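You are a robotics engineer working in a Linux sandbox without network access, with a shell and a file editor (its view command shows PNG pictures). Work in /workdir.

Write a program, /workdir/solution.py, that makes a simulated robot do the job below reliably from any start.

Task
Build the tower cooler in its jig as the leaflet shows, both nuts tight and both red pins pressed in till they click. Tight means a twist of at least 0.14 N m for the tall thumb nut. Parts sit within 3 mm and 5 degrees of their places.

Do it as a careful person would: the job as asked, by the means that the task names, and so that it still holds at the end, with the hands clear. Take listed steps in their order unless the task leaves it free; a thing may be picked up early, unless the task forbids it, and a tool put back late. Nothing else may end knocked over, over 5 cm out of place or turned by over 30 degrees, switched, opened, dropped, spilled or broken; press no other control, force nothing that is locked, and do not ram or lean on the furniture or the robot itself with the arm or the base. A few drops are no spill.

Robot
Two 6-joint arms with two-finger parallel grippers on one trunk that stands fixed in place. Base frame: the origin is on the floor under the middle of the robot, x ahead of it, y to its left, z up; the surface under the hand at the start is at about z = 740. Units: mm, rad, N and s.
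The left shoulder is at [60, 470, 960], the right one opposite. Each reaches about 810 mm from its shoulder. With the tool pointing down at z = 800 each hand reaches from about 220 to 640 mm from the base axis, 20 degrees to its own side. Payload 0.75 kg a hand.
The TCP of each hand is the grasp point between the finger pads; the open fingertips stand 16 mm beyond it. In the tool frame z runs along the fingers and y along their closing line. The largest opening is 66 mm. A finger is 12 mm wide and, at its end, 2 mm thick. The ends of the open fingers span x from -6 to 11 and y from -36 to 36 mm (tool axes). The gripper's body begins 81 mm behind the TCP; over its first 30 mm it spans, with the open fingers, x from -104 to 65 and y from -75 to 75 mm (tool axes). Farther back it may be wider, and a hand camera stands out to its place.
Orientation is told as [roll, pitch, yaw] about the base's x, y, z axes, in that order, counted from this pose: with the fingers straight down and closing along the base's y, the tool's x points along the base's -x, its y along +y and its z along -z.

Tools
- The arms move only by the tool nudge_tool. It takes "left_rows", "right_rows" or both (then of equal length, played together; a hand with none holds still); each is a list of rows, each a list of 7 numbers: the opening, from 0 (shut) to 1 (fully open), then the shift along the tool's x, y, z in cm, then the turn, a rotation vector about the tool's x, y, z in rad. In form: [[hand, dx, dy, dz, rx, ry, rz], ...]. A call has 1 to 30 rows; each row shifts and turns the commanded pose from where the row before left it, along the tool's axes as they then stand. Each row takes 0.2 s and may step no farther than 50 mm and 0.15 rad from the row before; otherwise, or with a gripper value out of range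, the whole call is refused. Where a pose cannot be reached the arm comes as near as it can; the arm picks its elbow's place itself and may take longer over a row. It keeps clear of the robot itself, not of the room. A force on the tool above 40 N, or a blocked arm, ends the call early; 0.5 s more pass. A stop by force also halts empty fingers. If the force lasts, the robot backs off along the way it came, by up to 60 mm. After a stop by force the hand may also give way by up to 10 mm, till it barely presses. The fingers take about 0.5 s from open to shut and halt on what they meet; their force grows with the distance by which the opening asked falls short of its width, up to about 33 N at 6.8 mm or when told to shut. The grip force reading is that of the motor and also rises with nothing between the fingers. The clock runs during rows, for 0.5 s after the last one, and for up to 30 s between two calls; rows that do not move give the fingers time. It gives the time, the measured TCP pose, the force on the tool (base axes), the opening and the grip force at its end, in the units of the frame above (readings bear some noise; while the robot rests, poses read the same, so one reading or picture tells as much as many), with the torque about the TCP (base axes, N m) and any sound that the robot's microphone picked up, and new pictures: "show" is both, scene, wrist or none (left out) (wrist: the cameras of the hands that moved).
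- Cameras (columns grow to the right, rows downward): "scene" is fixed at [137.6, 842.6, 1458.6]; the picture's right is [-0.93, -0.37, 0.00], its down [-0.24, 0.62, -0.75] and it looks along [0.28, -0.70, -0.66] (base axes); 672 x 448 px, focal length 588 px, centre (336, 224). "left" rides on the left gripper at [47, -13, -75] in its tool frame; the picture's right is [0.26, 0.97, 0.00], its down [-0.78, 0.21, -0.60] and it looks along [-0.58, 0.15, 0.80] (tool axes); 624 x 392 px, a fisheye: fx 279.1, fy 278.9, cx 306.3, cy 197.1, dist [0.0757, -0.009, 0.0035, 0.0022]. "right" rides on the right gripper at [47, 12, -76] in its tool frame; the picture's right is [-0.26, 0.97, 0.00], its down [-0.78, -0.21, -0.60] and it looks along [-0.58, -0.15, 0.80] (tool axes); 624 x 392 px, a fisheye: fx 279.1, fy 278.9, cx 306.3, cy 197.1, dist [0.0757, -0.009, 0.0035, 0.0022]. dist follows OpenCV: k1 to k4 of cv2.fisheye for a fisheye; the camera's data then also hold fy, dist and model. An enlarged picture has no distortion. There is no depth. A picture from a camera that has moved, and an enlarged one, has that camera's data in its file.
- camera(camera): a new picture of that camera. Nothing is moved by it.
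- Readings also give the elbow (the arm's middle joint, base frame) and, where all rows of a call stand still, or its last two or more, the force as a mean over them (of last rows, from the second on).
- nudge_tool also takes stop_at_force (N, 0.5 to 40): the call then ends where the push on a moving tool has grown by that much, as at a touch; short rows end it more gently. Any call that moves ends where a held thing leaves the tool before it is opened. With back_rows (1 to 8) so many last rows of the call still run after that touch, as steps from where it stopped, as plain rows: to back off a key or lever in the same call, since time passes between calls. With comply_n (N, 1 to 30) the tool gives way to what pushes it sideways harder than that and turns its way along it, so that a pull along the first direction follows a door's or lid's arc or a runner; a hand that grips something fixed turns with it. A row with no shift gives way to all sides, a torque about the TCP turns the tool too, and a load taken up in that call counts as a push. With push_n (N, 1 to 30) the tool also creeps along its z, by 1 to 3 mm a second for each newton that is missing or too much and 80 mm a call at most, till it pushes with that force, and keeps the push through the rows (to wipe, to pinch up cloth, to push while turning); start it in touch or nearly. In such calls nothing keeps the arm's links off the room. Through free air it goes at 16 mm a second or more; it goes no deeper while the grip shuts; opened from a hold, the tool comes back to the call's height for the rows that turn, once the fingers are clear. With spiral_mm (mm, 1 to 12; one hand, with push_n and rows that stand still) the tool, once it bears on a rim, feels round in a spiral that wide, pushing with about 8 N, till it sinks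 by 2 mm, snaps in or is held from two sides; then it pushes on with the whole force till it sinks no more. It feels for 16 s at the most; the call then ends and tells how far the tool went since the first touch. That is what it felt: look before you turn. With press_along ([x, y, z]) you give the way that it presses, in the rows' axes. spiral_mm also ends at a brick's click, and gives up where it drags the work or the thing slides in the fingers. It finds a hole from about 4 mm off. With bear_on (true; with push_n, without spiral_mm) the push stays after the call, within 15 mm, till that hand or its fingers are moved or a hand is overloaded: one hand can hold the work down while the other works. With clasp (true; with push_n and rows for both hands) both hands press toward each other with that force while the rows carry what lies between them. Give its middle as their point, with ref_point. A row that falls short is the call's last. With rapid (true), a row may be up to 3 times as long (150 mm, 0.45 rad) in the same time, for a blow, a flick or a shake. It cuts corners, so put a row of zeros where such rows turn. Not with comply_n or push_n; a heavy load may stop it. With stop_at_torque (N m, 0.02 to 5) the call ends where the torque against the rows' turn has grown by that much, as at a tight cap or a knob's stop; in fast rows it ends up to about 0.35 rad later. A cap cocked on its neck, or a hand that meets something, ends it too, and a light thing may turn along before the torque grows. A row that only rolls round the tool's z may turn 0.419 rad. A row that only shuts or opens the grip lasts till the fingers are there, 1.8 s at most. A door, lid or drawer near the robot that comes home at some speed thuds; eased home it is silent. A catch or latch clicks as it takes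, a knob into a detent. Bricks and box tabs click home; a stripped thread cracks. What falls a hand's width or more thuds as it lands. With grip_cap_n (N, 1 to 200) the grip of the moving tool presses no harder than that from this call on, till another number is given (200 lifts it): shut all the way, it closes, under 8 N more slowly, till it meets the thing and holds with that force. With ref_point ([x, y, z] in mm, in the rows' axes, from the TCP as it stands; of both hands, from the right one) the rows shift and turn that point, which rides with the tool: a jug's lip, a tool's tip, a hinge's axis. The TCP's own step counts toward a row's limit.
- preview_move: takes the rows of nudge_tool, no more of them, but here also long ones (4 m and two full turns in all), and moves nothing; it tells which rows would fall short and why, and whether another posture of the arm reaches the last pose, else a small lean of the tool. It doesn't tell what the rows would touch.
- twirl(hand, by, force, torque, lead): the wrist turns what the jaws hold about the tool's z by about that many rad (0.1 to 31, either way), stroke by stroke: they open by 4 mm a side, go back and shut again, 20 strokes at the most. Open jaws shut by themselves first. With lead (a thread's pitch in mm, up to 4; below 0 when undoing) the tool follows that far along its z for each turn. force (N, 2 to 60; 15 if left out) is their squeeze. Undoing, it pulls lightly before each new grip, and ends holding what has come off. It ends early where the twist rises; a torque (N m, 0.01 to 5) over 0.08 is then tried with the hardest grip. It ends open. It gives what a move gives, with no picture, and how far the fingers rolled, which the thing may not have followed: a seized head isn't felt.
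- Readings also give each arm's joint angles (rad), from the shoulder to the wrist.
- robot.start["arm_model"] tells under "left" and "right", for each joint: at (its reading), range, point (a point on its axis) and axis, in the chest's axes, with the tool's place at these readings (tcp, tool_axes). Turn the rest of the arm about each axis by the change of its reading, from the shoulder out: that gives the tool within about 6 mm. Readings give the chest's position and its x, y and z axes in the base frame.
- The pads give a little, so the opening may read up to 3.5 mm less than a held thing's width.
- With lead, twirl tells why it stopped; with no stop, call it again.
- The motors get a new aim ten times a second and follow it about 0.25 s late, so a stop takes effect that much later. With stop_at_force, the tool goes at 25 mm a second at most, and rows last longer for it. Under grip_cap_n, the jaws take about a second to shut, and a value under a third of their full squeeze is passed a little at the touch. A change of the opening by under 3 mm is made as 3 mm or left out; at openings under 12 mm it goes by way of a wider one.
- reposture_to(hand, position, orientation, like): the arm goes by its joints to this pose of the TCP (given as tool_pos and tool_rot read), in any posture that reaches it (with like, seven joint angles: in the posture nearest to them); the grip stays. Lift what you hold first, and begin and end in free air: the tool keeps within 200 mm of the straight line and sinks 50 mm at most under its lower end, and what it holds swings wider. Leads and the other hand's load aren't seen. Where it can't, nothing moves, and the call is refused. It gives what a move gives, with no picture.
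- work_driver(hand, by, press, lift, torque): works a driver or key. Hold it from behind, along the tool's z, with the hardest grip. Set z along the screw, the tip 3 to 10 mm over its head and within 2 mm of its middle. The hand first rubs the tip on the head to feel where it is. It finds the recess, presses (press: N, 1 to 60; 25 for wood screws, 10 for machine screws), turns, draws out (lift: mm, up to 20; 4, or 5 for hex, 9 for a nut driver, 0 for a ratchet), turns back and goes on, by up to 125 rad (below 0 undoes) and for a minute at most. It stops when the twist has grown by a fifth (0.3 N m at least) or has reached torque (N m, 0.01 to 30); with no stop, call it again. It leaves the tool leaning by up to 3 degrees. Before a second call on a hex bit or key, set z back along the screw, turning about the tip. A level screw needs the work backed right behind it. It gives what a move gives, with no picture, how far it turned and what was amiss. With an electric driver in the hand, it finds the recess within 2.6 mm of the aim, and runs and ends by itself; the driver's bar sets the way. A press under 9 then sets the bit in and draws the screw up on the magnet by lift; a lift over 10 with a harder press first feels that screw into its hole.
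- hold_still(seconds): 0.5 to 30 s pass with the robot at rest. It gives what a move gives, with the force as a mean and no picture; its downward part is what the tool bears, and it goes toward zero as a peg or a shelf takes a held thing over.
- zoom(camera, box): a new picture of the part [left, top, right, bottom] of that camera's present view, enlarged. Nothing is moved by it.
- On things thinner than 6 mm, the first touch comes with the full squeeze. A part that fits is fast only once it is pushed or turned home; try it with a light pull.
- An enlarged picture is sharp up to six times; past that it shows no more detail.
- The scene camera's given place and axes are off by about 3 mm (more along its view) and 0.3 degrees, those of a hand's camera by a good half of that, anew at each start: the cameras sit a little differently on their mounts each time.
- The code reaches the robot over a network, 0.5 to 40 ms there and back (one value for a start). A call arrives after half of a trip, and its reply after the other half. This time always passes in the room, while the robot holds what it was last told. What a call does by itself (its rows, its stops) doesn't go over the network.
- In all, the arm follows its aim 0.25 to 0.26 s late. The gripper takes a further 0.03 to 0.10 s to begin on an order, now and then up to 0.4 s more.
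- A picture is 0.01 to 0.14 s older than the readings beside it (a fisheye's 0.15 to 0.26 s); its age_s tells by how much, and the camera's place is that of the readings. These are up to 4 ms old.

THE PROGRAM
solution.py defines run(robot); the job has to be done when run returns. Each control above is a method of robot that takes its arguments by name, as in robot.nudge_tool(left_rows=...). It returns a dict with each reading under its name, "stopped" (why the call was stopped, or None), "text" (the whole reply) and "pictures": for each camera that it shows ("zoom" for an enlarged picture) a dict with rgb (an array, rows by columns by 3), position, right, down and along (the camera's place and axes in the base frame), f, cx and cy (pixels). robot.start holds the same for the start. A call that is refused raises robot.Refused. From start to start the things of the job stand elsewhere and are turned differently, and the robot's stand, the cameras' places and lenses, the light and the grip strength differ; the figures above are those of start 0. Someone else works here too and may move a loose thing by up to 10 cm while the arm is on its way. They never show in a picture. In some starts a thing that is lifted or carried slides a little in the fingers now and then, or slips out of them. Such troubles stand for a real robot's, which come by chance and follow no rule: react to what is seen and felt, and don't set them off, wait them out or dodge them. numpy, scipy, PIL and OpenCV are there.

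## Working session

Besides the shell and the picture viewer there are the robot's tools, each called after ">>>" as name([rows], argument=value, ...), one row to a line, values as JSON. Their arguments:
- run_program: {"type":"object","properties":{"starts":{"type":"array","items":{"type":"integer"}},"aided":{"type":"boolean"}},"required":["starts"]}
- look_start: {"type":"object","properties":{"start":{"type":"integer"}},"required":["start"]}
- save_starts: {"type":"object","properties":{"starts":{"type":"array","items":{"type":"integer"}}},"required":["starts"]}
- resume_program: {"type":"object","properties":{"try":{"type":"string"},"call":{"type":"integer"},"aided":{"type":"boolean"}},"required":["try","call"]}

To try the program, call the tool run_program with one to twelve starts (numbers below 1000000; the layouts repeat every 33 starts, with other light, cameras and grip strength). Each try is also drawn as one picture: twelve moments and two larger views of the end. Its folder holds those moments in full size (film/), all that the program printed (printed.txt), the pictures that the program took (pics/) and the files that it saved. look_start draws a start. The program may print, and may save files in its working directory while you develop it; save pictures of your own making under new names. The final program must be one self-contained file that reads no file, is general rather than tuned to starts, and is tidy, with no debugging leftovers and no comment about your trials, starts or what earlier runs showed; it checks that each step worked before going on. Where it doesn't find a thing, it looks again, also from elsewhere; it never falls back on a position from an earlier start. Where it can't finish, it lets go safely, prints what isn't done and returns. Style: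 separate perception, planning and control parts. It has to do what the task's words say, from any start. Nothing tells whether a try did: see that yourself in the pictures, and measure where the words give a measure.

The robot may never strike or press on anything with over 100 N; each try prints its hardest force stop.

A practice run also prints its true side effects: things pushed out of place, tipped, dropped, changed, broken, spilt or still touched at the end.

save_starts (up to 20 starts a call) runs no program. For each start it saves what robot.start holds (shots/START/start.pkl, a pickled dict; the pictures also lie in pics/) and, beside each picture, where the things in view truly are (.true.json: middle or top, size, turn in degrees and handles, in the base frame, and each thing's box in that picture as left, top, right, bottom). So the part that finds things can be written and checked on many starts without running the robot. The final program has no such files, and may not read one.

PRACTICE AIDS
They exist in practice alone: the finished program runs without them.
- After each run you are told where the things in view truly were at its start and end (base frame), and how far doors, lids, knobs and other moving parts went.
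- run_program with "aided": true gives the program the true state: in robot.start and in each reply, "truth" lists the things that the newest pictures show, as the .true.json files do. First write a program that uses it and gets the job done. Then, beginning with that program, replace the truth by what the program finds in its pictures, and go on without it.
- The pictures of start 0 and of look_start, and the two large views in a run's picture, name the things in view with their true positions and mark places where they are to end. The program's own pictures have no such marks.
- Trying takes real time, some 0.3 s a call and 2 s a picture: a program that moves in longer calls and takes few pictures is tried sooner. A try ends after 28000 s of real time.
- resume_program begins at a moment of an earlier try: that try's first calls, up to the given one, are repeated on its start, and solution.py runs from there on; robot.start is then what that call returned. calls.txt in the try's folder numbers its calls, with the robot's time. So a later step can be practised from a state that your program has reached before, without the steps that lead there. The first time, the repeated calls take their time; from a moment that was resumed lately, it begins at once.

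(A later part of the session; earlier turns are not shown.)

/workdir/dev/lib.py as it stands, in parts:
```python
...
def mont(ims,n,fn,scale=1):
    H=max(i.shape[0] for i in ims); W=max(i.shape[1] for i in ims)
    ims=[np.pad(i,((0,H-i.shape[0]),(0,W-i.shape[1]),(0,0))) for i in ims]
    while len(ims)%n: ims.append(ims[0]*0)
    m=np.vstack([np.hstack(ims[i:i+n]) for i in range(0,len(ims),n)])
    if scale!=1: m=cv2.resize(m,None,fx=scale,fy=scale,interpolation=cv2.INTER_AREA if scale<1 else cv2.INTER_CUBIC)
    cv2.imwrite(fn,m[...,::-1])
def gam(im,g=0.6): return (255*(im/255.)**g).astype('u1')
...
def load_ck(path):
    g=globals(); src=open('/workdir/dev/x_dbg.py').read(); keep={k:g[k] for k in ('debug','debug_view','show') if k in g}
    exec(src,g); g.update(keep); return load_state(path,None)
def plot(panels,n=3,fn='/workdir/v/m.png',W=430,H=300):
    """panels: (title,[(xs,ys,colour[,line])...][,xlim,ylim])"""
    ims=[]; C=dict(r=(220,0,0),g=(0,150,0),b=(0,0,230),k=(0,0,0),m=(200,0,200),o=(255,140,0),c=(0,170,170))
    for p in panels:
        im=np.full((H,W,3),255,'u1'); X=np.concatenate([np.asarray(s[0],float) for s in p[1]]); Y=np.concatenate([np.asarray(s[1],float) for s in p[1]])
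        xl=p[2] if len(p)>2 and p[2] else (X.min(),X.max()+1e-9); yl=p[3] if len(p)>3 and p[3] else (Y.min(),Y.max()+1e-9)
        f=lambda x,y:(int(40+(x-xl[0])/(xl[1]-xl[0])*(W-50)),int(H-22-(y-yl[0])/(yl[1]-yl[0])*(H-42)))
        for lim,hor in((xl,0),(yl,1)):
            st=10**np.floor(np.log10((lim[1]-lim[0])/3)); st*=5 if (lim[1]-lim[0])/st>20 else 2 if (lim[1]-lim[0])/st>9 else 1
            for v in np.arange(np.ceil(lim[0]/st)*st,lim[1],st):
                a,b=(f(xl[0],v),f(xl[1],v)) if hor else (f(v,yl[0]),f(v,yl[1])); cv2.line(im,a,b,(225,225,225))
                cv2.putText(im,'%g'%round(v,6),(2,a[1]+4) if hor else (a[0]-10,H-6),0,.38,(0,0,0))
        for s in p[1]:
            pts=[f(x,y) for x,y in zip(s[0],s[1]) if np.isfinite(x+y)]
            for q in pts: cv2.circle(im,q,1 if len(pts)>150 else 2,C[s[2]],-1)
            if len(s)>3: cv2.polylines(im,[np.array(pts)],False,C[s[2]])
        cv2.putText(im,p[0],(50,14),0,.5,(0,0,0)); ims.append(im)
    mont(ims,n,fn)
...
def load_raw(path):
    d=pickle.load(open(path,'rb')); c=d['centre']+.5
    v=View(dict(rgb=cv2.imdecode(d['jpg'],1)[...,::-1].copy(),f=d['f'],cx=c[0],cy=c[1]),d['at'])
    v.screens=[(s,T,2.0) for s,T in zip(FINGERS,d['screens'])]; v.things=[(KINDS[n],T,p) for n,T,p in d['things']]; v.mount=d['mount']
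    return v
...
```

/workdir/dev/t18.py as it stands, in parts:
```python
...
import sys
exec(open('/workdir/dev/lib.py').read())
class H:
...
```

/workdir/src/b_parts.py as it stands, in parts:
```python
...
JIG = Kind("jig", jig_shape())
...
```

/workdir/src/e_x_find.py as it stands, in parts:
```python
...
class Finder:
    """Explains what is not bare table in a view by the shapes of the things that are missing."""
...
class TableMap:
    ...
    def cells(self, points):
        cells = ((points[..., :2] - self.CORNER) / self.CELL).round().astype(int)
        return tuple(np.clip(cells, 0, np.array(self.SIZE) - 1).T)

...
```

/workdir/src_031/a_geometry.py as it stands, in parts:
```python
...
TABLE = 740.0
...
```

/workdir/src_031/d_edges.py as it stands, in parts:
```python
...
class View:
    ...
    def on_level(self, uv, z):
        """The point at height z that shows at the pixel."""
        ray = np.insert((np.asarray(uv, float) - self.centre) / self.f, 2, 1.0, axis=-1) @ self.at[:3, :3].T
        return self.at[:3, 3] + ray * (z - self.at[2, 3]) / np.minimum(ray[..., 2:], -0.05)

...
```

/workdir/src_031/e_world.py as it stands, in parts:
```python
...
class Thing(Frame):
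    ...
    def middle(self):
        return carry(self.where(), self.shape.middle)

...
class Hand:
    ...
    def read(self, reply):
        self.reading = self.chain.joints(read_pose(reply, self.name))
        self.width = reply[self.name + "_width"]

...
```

```bash
cd /workdir; cat dev/lib.py; cat dev/x_dbg.py; cat > /tmp/c1.py <<'E'
import sys,glob
exec(open('/workdir/dev/lib.py').read())
ims=[]
for f in sys.argv[1:]:
    job=load_ck(f'/workdir/runs/{f}/ck_00.pkl'); t=job.scout.table
    im=np.zeros((*t.SIZE,3),np.uint8); im[t.seen]=(60,60,60); im[t.bare]=(200,140,60)
    rim=(t.inland>0)&(t.inland<8); im[rim]=(0,0,255)
    for th in job.world.things:
        c=t.cells(th.middle()); im[c[0]-1:c[0]+1,c[1]-1:c[1]+1]=(0,255,0)
    for x in (200,300,400,500,600,700): im[(x-100)//5,::6]=(255,255,255)
    im=np.ascontiguousarray(im[::-1,::-1]); im=cv2.resize(im,None,fx=1.7,fy=1.7,interpolation=cv2.INTER_NEAREST)
    cv2.putText(im,f,(5,15),0,.5,(255,255,255)); ims.append(im)
while len(ims)%3: ims.append(ims[0]*0)
cv2.imwrite('/workdir/v/m.png',np.vstack([np.hstack(ims[i:i+3]) for i in range(0,len(ims),3)]))
E
python3 /tmp/c1.py $(cd runs; ls -d 034_*)
```

```text
import glob, os, pickle, sys, time
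os.environ['OPENBLAS_NUM_THREADS']='1'
for _f in sorted(glob.glob(os.environ.get('SRC','/workdir/src')+'/*.py')): exec(compile(open(_f).read(),_f,'exec'))
np.set_printoptions(precision=2,suppress=True,linewidth=200)
def mont(ims,n,fn,scale=1):
    H=max(i.shape[0] for i in ims); W=max(i.shape[1] for i in ims)
    ims=[np.pad(i,((0,H-i.shape[0]),(0,W-i.shape[1]),(0,0))) for i in ims]
    while len(ims)%n: ims.append(ims[0]*0)
    m=np.vstack([np.hstack(ims[i:i+n]) for i in range(0,len(ims),n)])
    if scale!=1: m=cv2.resize(m,None,fx=scale,fy=scale,interpolation=cv2.INTER_AREA if scale<1 else cv2.INTER_CUBIC)
    cv2.imwrite(fn,m[...,::-1])
def gam(im,g=0.6): return (255*(im/255.)**g).astype('u1')
def campose(p): 
    R=np.array([p['right'],p['down'],p['along']]).T; u,_,v=np.linalg.svd(R); return pose(u@v,p['position'])
def draw(im,view,shape,T,others=(),col=(255,0,255),k=1):
    P,uv,n=edge_samples(view,shape,T,others,count=1500,pitch=4/k)
    for u in (uv+.5)*k-.5:
        x,y=int(round(u[0])),int(round(u[1])); im[y,x]=col
    return im
def load5(s): return pickle.load(open(f'/workdir/runs/005_start{s}/data.pkl','rb'))
DEBUG=[0]
def debug(*a):
    if DEBUG[0]: print(*a)
def mkview(world,rec):
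    tag,h,reading,width,pic=rec[:5]
    hand=[x for x in world.hands if x.name==h][0]
    v=View(pic,None); v.hand,v.reading=hand,reading
    v.screens=[(shape,inv(hand.mount.T)@T,2.0) for shape,T in fingers_at(width)]
    world.aim_view(v); return v
def overlay(world,v,things=None):
    im=gam(v.rgb,.7).copy()
    for t in things or world.things:
        if isinstance(t.parent,Hand) and t.parent is not v.hand: continue
        T=world.expect(v,t)[0]
        try: draw(im,v,t.shape,T,world.in_front(v,t.shape,T,(t,)))
        except Exception as e: pass
    return im
def load_ck(path):
    g=globals(); src=open('/workdir/dev/x_dbg.py').read(); keep={k:g[k] for k in ('debug','debug_view','show') if k in g}
    exec(src,g); g.update(keep); return load_state(path,None)
def plot(panels,n=3,fn='/workdir/v/m.png',W=430,H=300):
    """panels: (title,[(xs,ys,colour[,line])...][,xlim,ylim])"""
    ims=[]; C=dict(r=(220,0,0),g=(0,150,0),b=(0,0,230),k=(0,0,0),m=(200,0,200),o=(255,140,0),c=(0,170,170))
    for p in panels:
        im=np.full((H,W,3),255,'u1'); X=np.concatenate([np.asarray(s[0],float) for s in p[1]]); Y=np.concatenate([np.asarray(s[1],float) for s in p[1]])
        xl=p[2] if len(p)>2 and p[2] else (X.min(),X.max()+1e-9); yl=p[3] if len(p)>3 and p[3] else (Y.min(),Y.max()+1e-9)
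        f=lambda x,y:(int(40+(x-xl[0])/(xl[1]-xl[0])*(W-50)),int(H-22-(y-yl[0])/(yl[1]-yl[0])*(H-42)))
        for lim,hor in((xl,0),(yl,1)):
            st=10**np.floor(np.log10((lim[1]-lim[0])/3)); st*=5 if (lim[1]-lim[0])/st>20 else 2 if (lim[1]-lim[0])/st>9 else 1
            for v in np.arange(np.ceil(lim[0]/st)*st,lim[1],st):
                a,b=(f(xl[0],v),f(xl[1],v)) if hor else (f(v,yl[0]),f(v,yl[1])); cv2.line(im,a,b,(225,225,225))
                cv2.putText(im,'%g'%round(v,6),(2,a[1]+4) if hor else (a[0]-10,H-6),0,.38,(0,0,0))
        for s in p[1]:
            pts=[f(x,y) for x,y in zip(s[0],s[1]) if np.isfinite(x+y)]
            for q in pts: cv2.circle(im,q,1 if len(pts)>150 else 2,C[s[2]],-1)
            if len(s)>3: cv2.polylines(im,[np.array(pts)],False,C[s[2]])
        cv2.putText(im,p[0],(50,14),0,.5,(0,0,0)); ims.append(im)
    mont(ims,n,fn)
KINDS={k.name:k for k in FIXTURES+PARTS}
def load_raw(path):
    d=pickle.load(open(path,'rb')); c=d['centre']+.5
    v=View(dict(rgb=cv2.imdecode(d['jpg'],1)[...,::-1].copy(),f=d['f'],cx=c[0],cy=c[1]),d['at'])
    v.screens=[(s,T,2.0) for s,T in zip(FINGERS,d['screens'])]; v.things=[(KINDS[n],T,p) for n,T,p in d['things']]; v.mount=d['mount']
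    return v
def load_drop(path):
    job=load_ck(path); views=[]
    for d in job.views:
        c=d['centre']+.5
        v=View(dict(rgb=cv2.imdecode(d['jpg'],1)[...,::-1].copy(),f=d['f'],cx=c[0],cy=c[1]),None)
        v.screens=[(s,T,2.0) for s,T in zip(FINGERS,d['screens'])]; v.reading=d['reading']; v.truth=d['truth']
        v.hand=[h for h in job.world.hands if h.name==d['hand']][0]; job.world.aim_view(v); views.append(v)
    return job,views,KINDS[job.lost[0]],job.lost[1]
def drops(): return sorted(glob.glob('/workdir/runs/027_start*/drop_*.pkl'),key=lambda p:(int(p.split('start')[1].split('/')[0]),p))
def tag_of(p): return p.split('start')[1].replace('/drop_0','.').replace('.pkl','')
TNAME={'grooved base':'base','u-shaped heat pipe':'heat pipe','clamp bridge':'bridge','copper fin pack':'copper pack','aluminium fin pack':'aluminium pack','top cover':'cover','clip-on fan':'fan','tall thumb nut':'thumb nut'}
def truth_of(job,views,kind):
    """truth entries (gauge-corrected) of the kind that no known thing explains"""
    seen={}
    for v in views:
        for t in v.truth or []: seen[(t['name'],tuple(t['centre']))]=t
    T=list(seen.values()); ds=[]
    for t in T:
        same=[x for x in job.world.things if x.kind.name==TNAME.get(t['name'],t['name'])]
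        t['near']=min([x.middle()-t['centre'] for x in same],key=norm,default=np.ones(3)*999)
        if norm(t['near'])<18: ds.append(t['near'])
    off=np.median(ds,axis=0) if ds else np.zeros(3)
    for t in T: t['p']=np.array(t['centre'])+off; t['kind']=TNAME.get(t['name'],t['name']); t['miss']=norm(t['near']-off)
    return T
import pickle, time, os, sys, traceback
np.set_printoptions(precision=2,suppress=True,linewidth=200)
_LOG=[None]; _ST=dict(calls=0,t=0.0,views=0,job=None,t0=time.time())
def debug(*a):
    if _LOG[0] is None: _LOG[0]=open('log.txt','w',buffering=1)
    print('[%d %.0f]'%(_ST['calls'],_ST['t']),*a,file=_LOG[0])
def show(d): return np.r_[d[:3],np.degrees(d[3:])].round(1)
def debug_view(world,v,tag):
    im=(255*(v.rgb/255.)**.7).astype('u1'); shown=[]
    for t in world.things:
        if t.kind is LEAFLET or (isinstance(t.parent,Hand) and t.parent is not v.hand): continue
        T=world.expect(v,t)[0]
        m=carry(T,t.shape.middle)
        if m[2]<0 or np.abs(v.pixels(m)-312).max()>312+t.shape.radius*v.f/max(m[2],20): continue
        shown.append((t.kind.name,T,'held' if t.parent is v.hand else t.parent and t.parent.kind.name))
        P,uv,n=edge_samples(v,t.shape,T,world.in_front(v,t.shape,T,(t,)),count=500,pitch=5)
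        for x,y in uv.round().astype(int): im[y:y+2,x:x+1]=(0,255,0) if t.parent is v.hand else (255,0,255)
    cv2.putText(im,'%d %s'%(_ST['calls'],tag),(4,16),0,.6,(255,255,0),2)
    os.makedirs('ov',exist_ok=True); _ST['views']+=1
    cv2.imwrite('ov/%04d_%s%d.jpg'%(_ST['calls'],tag,_ST['views']%10),im[...,::-1],[1,92])
    os.makedirs('raw',exist_ok=True)
    pickle.dump(dict(jpg=cv2.imencode('.jpg',v.rgb[...,::-1],[1,95])[1],f=v.f,centre=v.centre,at=v.at,things=shown,screens=[T for _,T,_ in v.screens],hand=v.hand.name,mount=v.hand.mount.T),open('raw/%04d_%s%d.pkl'%(_ST['calls'],tag,_ST['views']%10),'wb'))
class Spy:
    def __init__(self,robot): self.r=robot; self.start=robot.start; self.Refused=robot.Refused
    def __getattr__(self,name):
        def call(**k):
            out=getattr(self.r,name)(**k); _ST['calls']+=1; _ST['t']=out.get('t',_ST['t']); _ST['last']=out
            extra={a:b for a,b in out.items() if not a.startswith(('left_','right_','chest')) and a not in('t','text','pictures','truth','stopped') and 'joints allow' not in a and 'times; it' not in a and 'so far' not in a}
            if extra: debug('EXTRA',name,extra)
            if out.get('stopped'): debug('STOPPED',name,out['stopped'])
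            return out
        return call
_KINDS={k.name:k for k in FIXTURES+PARTS}
class _P(pickle.Pickler):
    def persistent_id(self,o):
        if isinstance(o,Spy): return ('robot',)
        if isinstance(o,Kind): return ('kind',o.name)
        if isinstance(o,type) and o.__name__ in globals() and globals()[o.__name__] is o and o.__module__==Kind.__module__: return ('class',o.__name__)
        for k in _KINDS.values():
            if o is k.shape: return ('shape',k.name)
    def reducer_override(self,o):
        c=type(o)
        if not isinstance(o,type) and c.__module__==Kind.__module__ and c is not Kind and hasattr(o,'__dict__') and not callable(o):
            return object.__new__,(c,),o.__dict__
        return NotImplemented
def save_state(job,name):
    for a in job.arms: a.reply={k:v for k,v in a.reply.items() if k not in('pictures','truth','arm_model')}
    job.trouble=None
    with open(name,'wb') as f: _P(f).dump((job,_ST['calls']))
def load_state(name,robot):
    class U(pickle.Unpickler):
        def persistent_load(self,p): return robot if p[0]=='robot' else _KINDS[p[1]] if p[0]=='kind' else _KINDS[p[1]].shape if p[0]=='shape' else globals()[p[1]]
    job,_ST['calls']=U(open(name,'rb')).load()
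    for h in job.world.hands: h.chain.offset=h.offset
    return job
def checkpoint(job):
    n=19-len(job.to_do); save_state(job,'ck_%02d.pkl'%n); debug('CHECKPOINT',n,'call',_ST['calls'],'cpu %.0f'%time.process_time(),'wall %.0f'%(time.time()-_ST['t0']))

_ARM=[]
def debug_arm(a):
    _ARM.append((_ST['calls'],a.name,a.command.copy(),a.goal.copy(),a.hand.reading.copy(),a.heading.copy(),a.trailing(a.goal),a.reply[a.name+'_force'],a.reply[a.name+'_torque'],a.hand.load and a.hand.load.kind.name))
def upgrade(job):
    new=leaflet_steps(); n=19-len(job.to_do)
    job.tower.parts={next(q for q in new if q.kind is s.kind and norm((q.home-s.home)[:3,3])<2):t for s,t in job.tower.parts.items()}
    job.to_do,job.done,job.seat,job.trouble=new[n:],new[:n],None,None
    for t in job.world.things: t.__dict__.setdefault('tints',[]); t.__dict__.setdefault('thread',None)
    for a in job.arms: a.clicks=0
    job.scout.riddles=[]
def begin(robot):
    """A fresh job, or the one named in resume.txt when the robot's clock has run."""
    if robot.start.get('t',0)>1:
        job=load_state(open('/workdir/resume.txt').read().strip(),robot); debug('RESUMED',len(job.to_do)); upgrade(job)
        for a in job.arms: a.reply=dict(a.reply,**robot.start)
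        if not hasattr(job,'scene_lens'): job.scene_lens=pickle.load(open('/workdir/shots/%s/start.pkl'%open('/workdir/resume.txt').read().split('start')[1].split('/')[0],'rb'))['pictures']['scene']
        return job,False
    job=Job(robot); job.scene_lens={k:v for k,v in robot.start['pictures']['scene'].items() if k!='rgb'}
    return job,True
def finish():
    pickle.dump(_ARM,open('arm.pkl','wb'))

def peek(job,tag,point,radius=60):
    import json
    lens=job.scene_lens
    C=camera_pose(lens); m=carry(inv(C),point); uv=m[:2]/m[2]*lens['f']+(lens['cx'],lens['cy']); h=radius*lens['f']/m[2]
    im=job.robot.zoom(camera='scene',box=[float(v) for v in (uv[0]-h,uv[1]-h,uv[0]+h,uv[1]+h)])['pictures']['zoom']['rgb']
    im=(255*(im/255.)**.8).astype('u1'); cv2.putText(im,'%d %s'%(_ST['calls'],tag),(4,16),0,.6,(255,255,0),2)
    os.makedirs('ov',exist_ok=True); cv2.imwrite('ov/%04d_peek.jpg'%_ST['calls'],im[...,::-1],[1,92])
```

View /workdir/v/m.png

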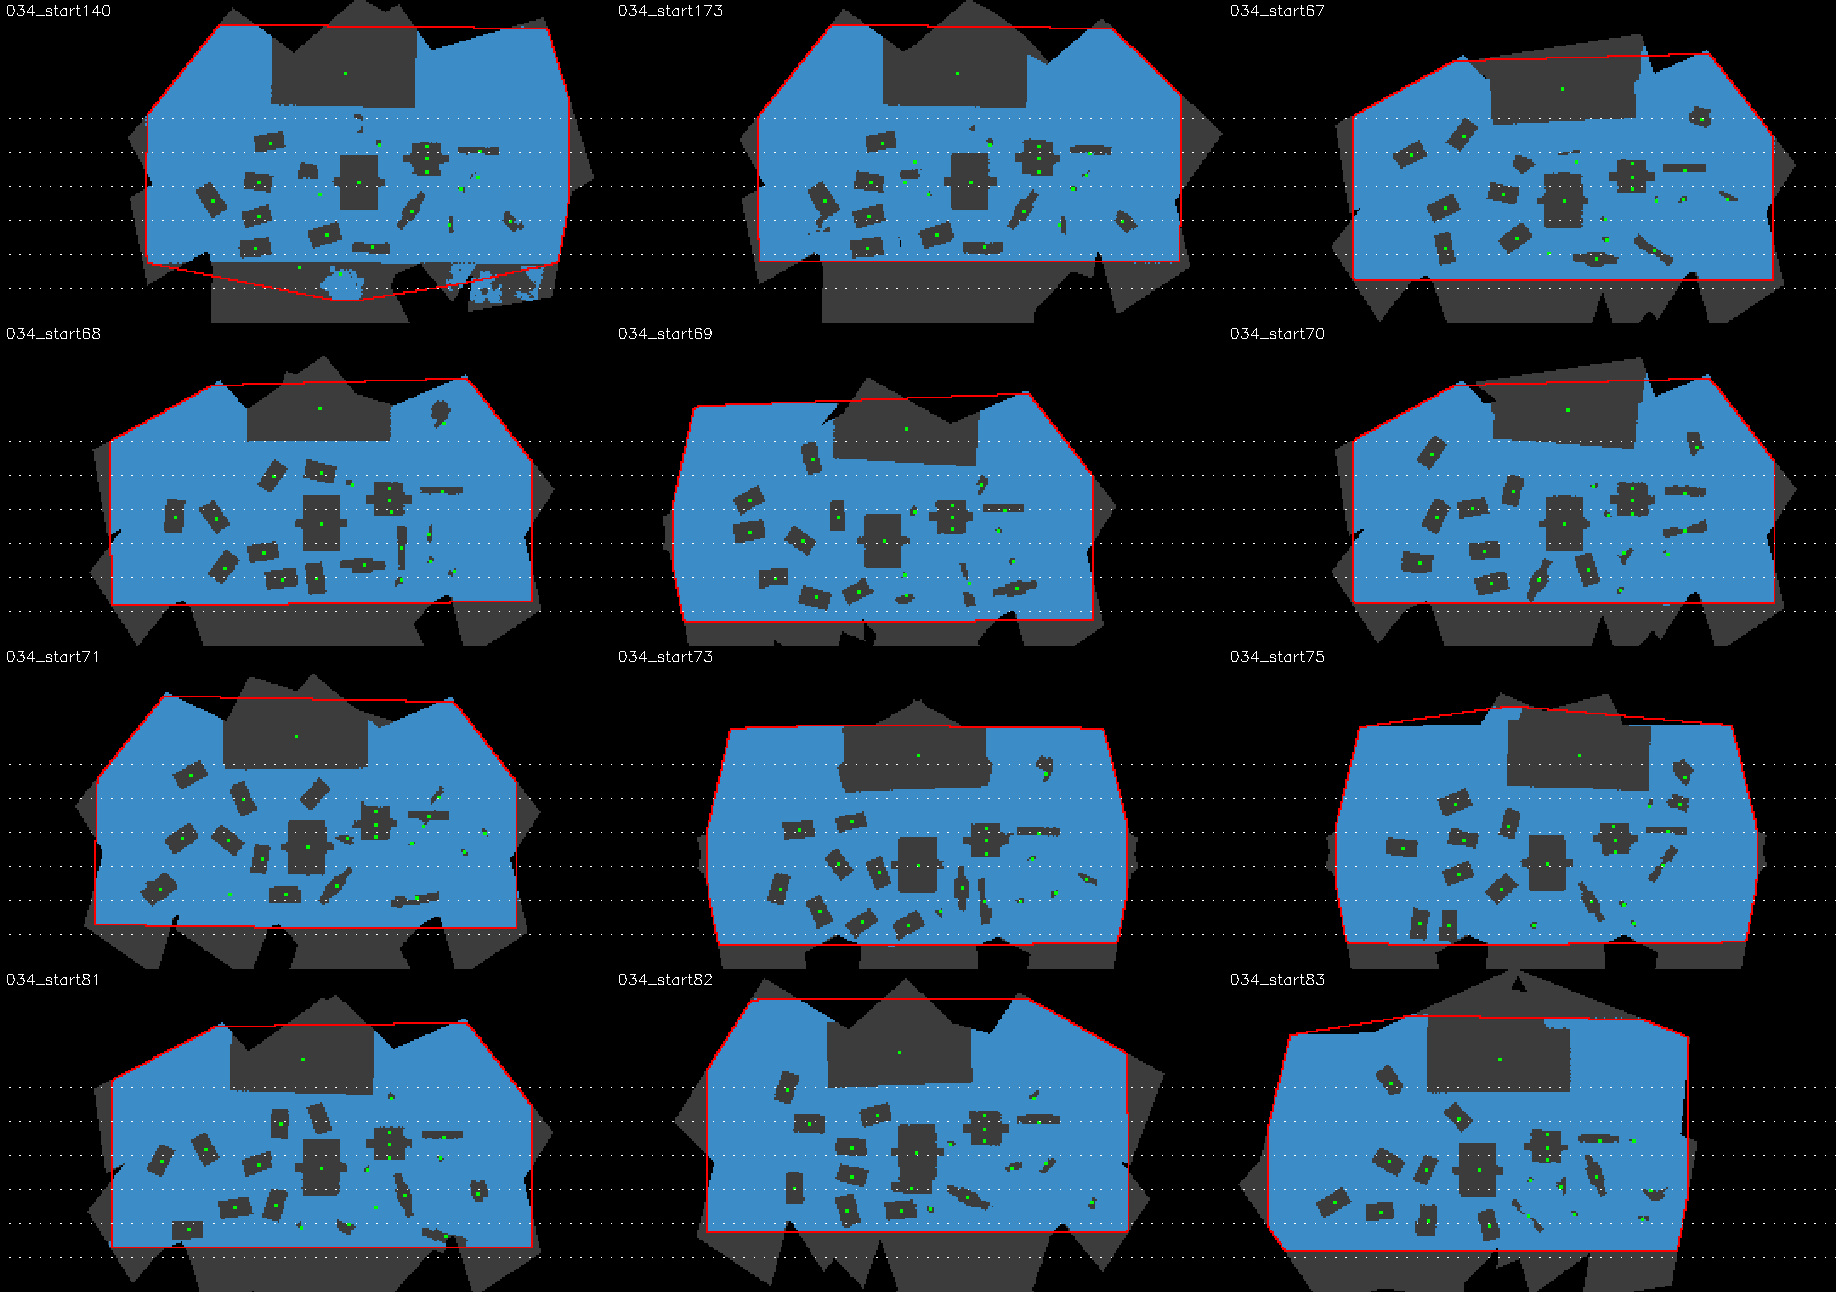

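```bash
cd /workdir; cat > /tmp/c2.py <<'E'
import sys,glob
exec(open('/workdir/dev/lib.py').read())
ims=[]
for f in sorted(glob.glob(f'/workdir/runs/{sys.argv[1]}/raw/*survey*')):
    v=load_raw(f); F=Finder(None,v); im=gam(v.rgb,.8).copy()
    cs,_=cv2.findContours(F.open_table,cv2.RETR_LIST,cv2.CHAIN_APPROX_NONE); cv2.drawContours(im,cs,-1,(255,0,0),1)
    r,g,b=np.moveaxis(np.log(cv2.GaussianBlur(v.rgb.astype(np.float32),(0,0),1.1)+10),2,0)
    P=v.on_level(np.argwhere(F.open_table)[::20,::-1],TABLE); bl=(b-r)[F.open_table>0][::20]; li=F.colours.light[F.open_table>0][::20]
    off=P[:,0]<265
    print(f[-16:],'hue',np.percentile(bl[~off],[1,5,50]),'light',np.percentile(li[~off],[1,5,50]),'off',off.sum(),np.percentile(bl[off],[5,50,95]) if off.any() else '',np.percentile(li[off],[5,50,95]) if off.any() else '')
    ims.append(im)
mont(ims,4,'/workdir/v/m.png',.72)
E
python3 /tmp/c2.py 034_start140
```

```text
0038_survey0.pkl hue [0.15 0.2  0.29] light [-0.67 -0.32  0.  ] off 0  
0038_survey1.pkl hue [0.18 0.23 0.38] light [-0.86 -0.51  0.  ] off 305 [0.22 0.26 0.3 ] [-1.24 -1.2  -1.14]
0038_survey2.pkl hue [0.19 0.25 0.4 ] light [-0.91 -0.53  0.  ] off 0  
0038_survey3.pkl hue [0.22 0.29 0.41] light [-0.63 -0.35  0.  ] off 0  
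0038_survey4.pkl hue [0.21 0.26 0.41] light [-0.75 -0.34 -0.  ] off 1188 [0.2  0.25 0.29] [-1.24 -1.2  -1.11]
0038_survey7.pkl hue [0.14 0.19 0.3 ] light [-0.67 -0.45 -0.  ] off 241 [0.13 0.22 0.24] [-1.24 -1.2  -1.17]
0038_survey8.pkl hue [0.18 0.23 0.31] light [-0.74 -0.54  0.  ] off 0  
0038_survey9.pkl hue [0.19 0.22 0.31] light [-0.65 -0.4   0.  ] off 0  
```

View /workdir/v/m.png

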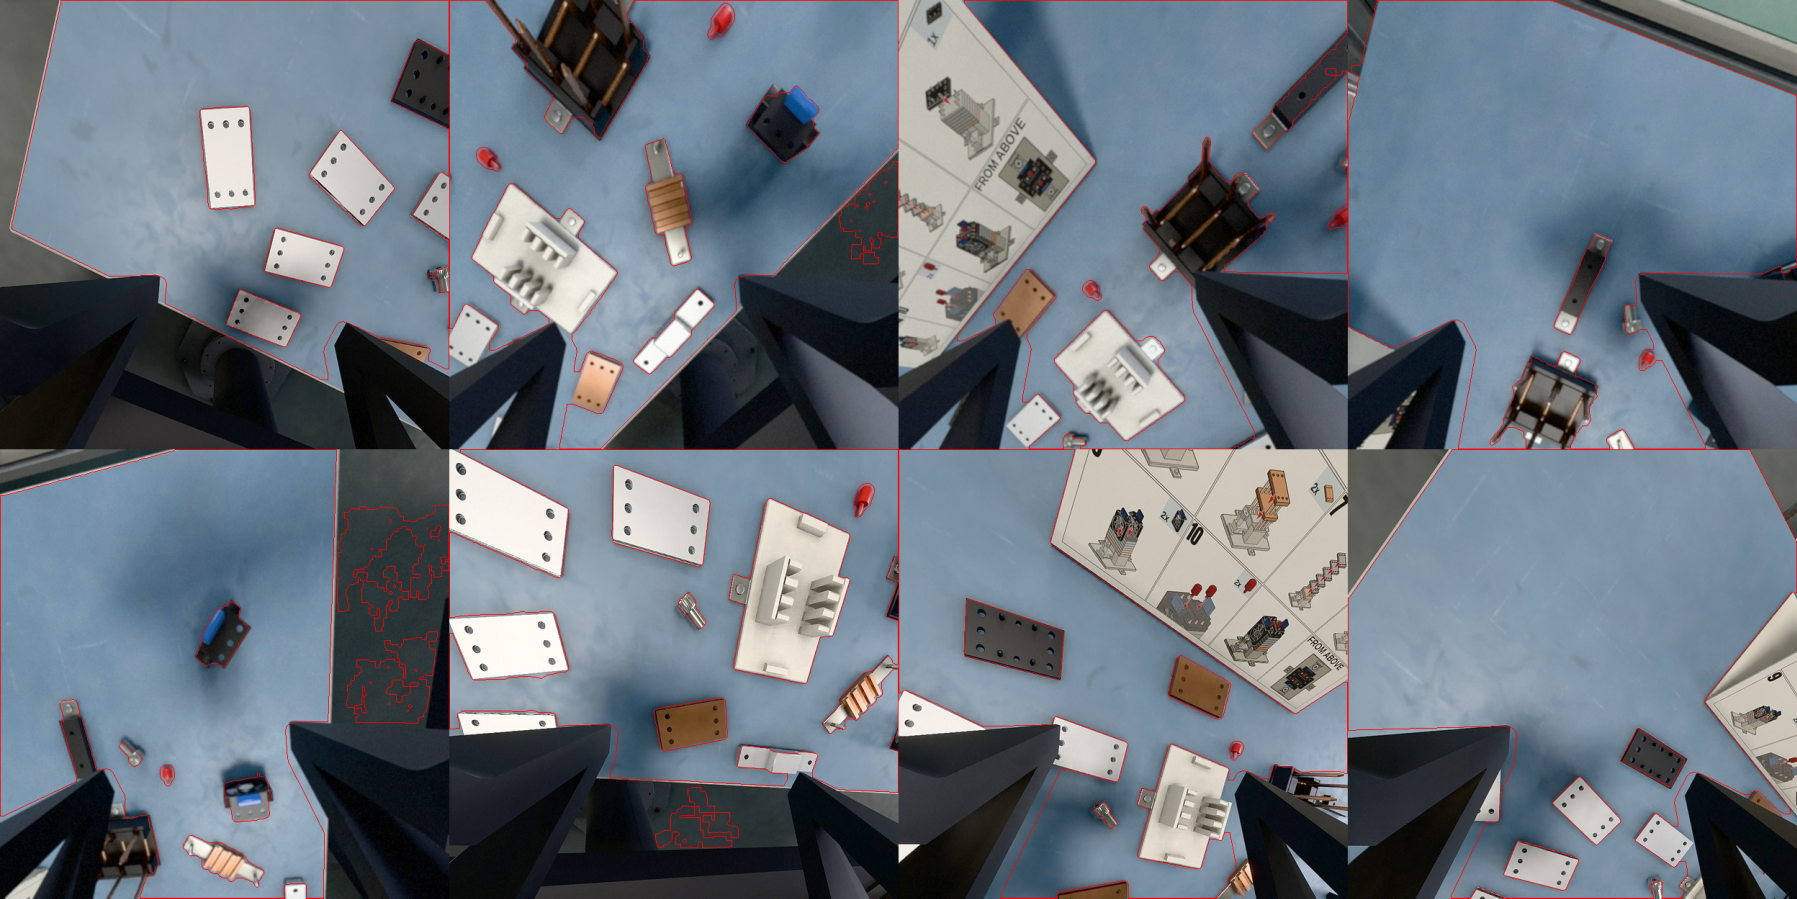

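```bash
cd /workdir; cat > /tmp/c3.py <<'E'
import sys,glob
exec(open('/workdir/dev/lib.py').read())
rows=[]
for d in sorted(glob.glob('/workdir/runs/03[0-4]_start*')+glob.glob('/workdir/runs/02[6-9]_start*')):
    fs=sorted(glob.glob(d+'/raw/*survey*'))+sorted(glob.glob(d+'/raw/*scan*'))[:4]
    if not fs: continue
    vs=[load_raw(f) for f in fs]
    js=[(v.at@T)[:3,3] for v in vs for k,T,p in v.things if k is JIG]
    if not js: continue
    jig=np.median(js,axis=0)
    for f,v in zip(fs,vs):
        F=Finder(None,v); n,lab=cv2.connectedComponents(F.open_table)
        for l in range(1,n):
            uv=np.argwhere(lab==l)[::20,::-1]; P=v.on_level(uv,TABLE); li=F.colours.light[uv[:,1],uv[:,0]]; hu=-F.colours.warmth[uv[:,1],uv[:,0]]
            off=((P[:,0]<jig[0]-250)|(np.abs(P[:,1]-jig[1])>660)).mean()
            rows.append((f.split('runs/')[1],len(uv)*20,off,np.median(li),np.percentile(li,90),np.median(hu)))
print(len(rows))
print('OFF'); 
for r in rows:
    if r[2]>.02: print(r[0],r[1],np.round(r[2:],2))
print('ON darkest')
for r in sorted([r for r in rows if r[2]<=.02],key=lambda r:r[3])[:15]: print(r[0],r[1],np.round(r[2:],2))
E
timeout 550 python3 /tmp/c3.py
```

```text
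751
OFF
026_start13/raw/0037_survey1.pkl 7080 [ 1.   -0.89 -0.8   0.2 ]
026_start13/raw/0037_survey4.pkl 4320 [ 0.51 -1.06 -1.    0.19]
026_start3/raw/0470_scan9.pkl 4720 [ 0.21 -1.13 -1.06  0.3 ]
027_start1/raw/0037_survey7.pkl 4280 [ 1.   -1.17 -1.13  0.17]
027_start13/raw/0037_survey1.pkl 13840 [ 1.   -1.06 -0.95  0.25]
030_start1/raw/0037_survey7.pkl 4780 [ 1.   -1.17 -1.12  0.17]
031_start43/raw/0037_survey1.pkl 7060 [ 1.   -1.15 -1.07  0.17]
034_start140/raw/0038_survey1.pkl 6800 [ 0.86 -1.19 -1.13  0.26]
034_start140/raw/0038_survey4.pkl 14480 [ 0.93 -1.2  -1.13  0.26]
034_start140/raw/0038_survey4.pkl 10160 [ 1.   -1.2  -1.17  0.23]
034_start140/raw/0038_survey7.pkl 4940 [ 0.98 -1.2  -1.17  0.22]
034_start140/raw/0406_scan0.pkl 7460 [ 1.   -1.15 -0.98  0.2 ]
ON darkest
027_start14/raw/0056_scan7.pkl 7840 [ 0.   -0.62 -0.3   0.41]
032_start8/raw/0094_scan4.pkl 6240 [ 0.   -0.56 -0.23  0.5 ]
033_start107/raw/0095_scan1.pkl 7580 [ 0.   -0.37  0.02  0.29]
033_start41/raw/0114_scan5.pkl 20680 [ 0.   -0.16 -0.04  0.31]
027_start14/raw/0056_scan7.pkl 41000 [ 0.   -0.15 -0.    0.4 ]
027_start14/raw/0056_scan7.pkl 7800 [ 0.   -0.14  0.03  0.35]
027_start0/raw/0088_scan1.pkl 28840 [ 0.   -0.11  0.02  0.24]
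027_start12/raw/0037_survey1.pkl 4040 [ 0.   -0.1  -0.08  0.39]
030_start12/raw/0037_survey1.pkl 4180 [ 0.   -0.1  -0.08  0.39]
027_start8/raw/0056_scan7.pkl 129160 [ 0.   -0.09  0.06  0.36]
034_start173/raw/0061_scan0.pkl 8760 [ 0.   -0.06 -0.03  0.22]
027_start12/raw/0074_scan0.pkl 5140 [ 0.   -0.05 -0.01  0.26]
026_start6/raw/0045_scan7.pkl 8300 [ 0.   -0.04 -0.02  0.31]
027_start13/raw/0056_scan6.pkl 11500 [ 0.   -0.03  0.06  0.42]
026_start7/raw/0499_scan3.pkl 227740 [ 0.   -0.03  0.14  0.29]
```

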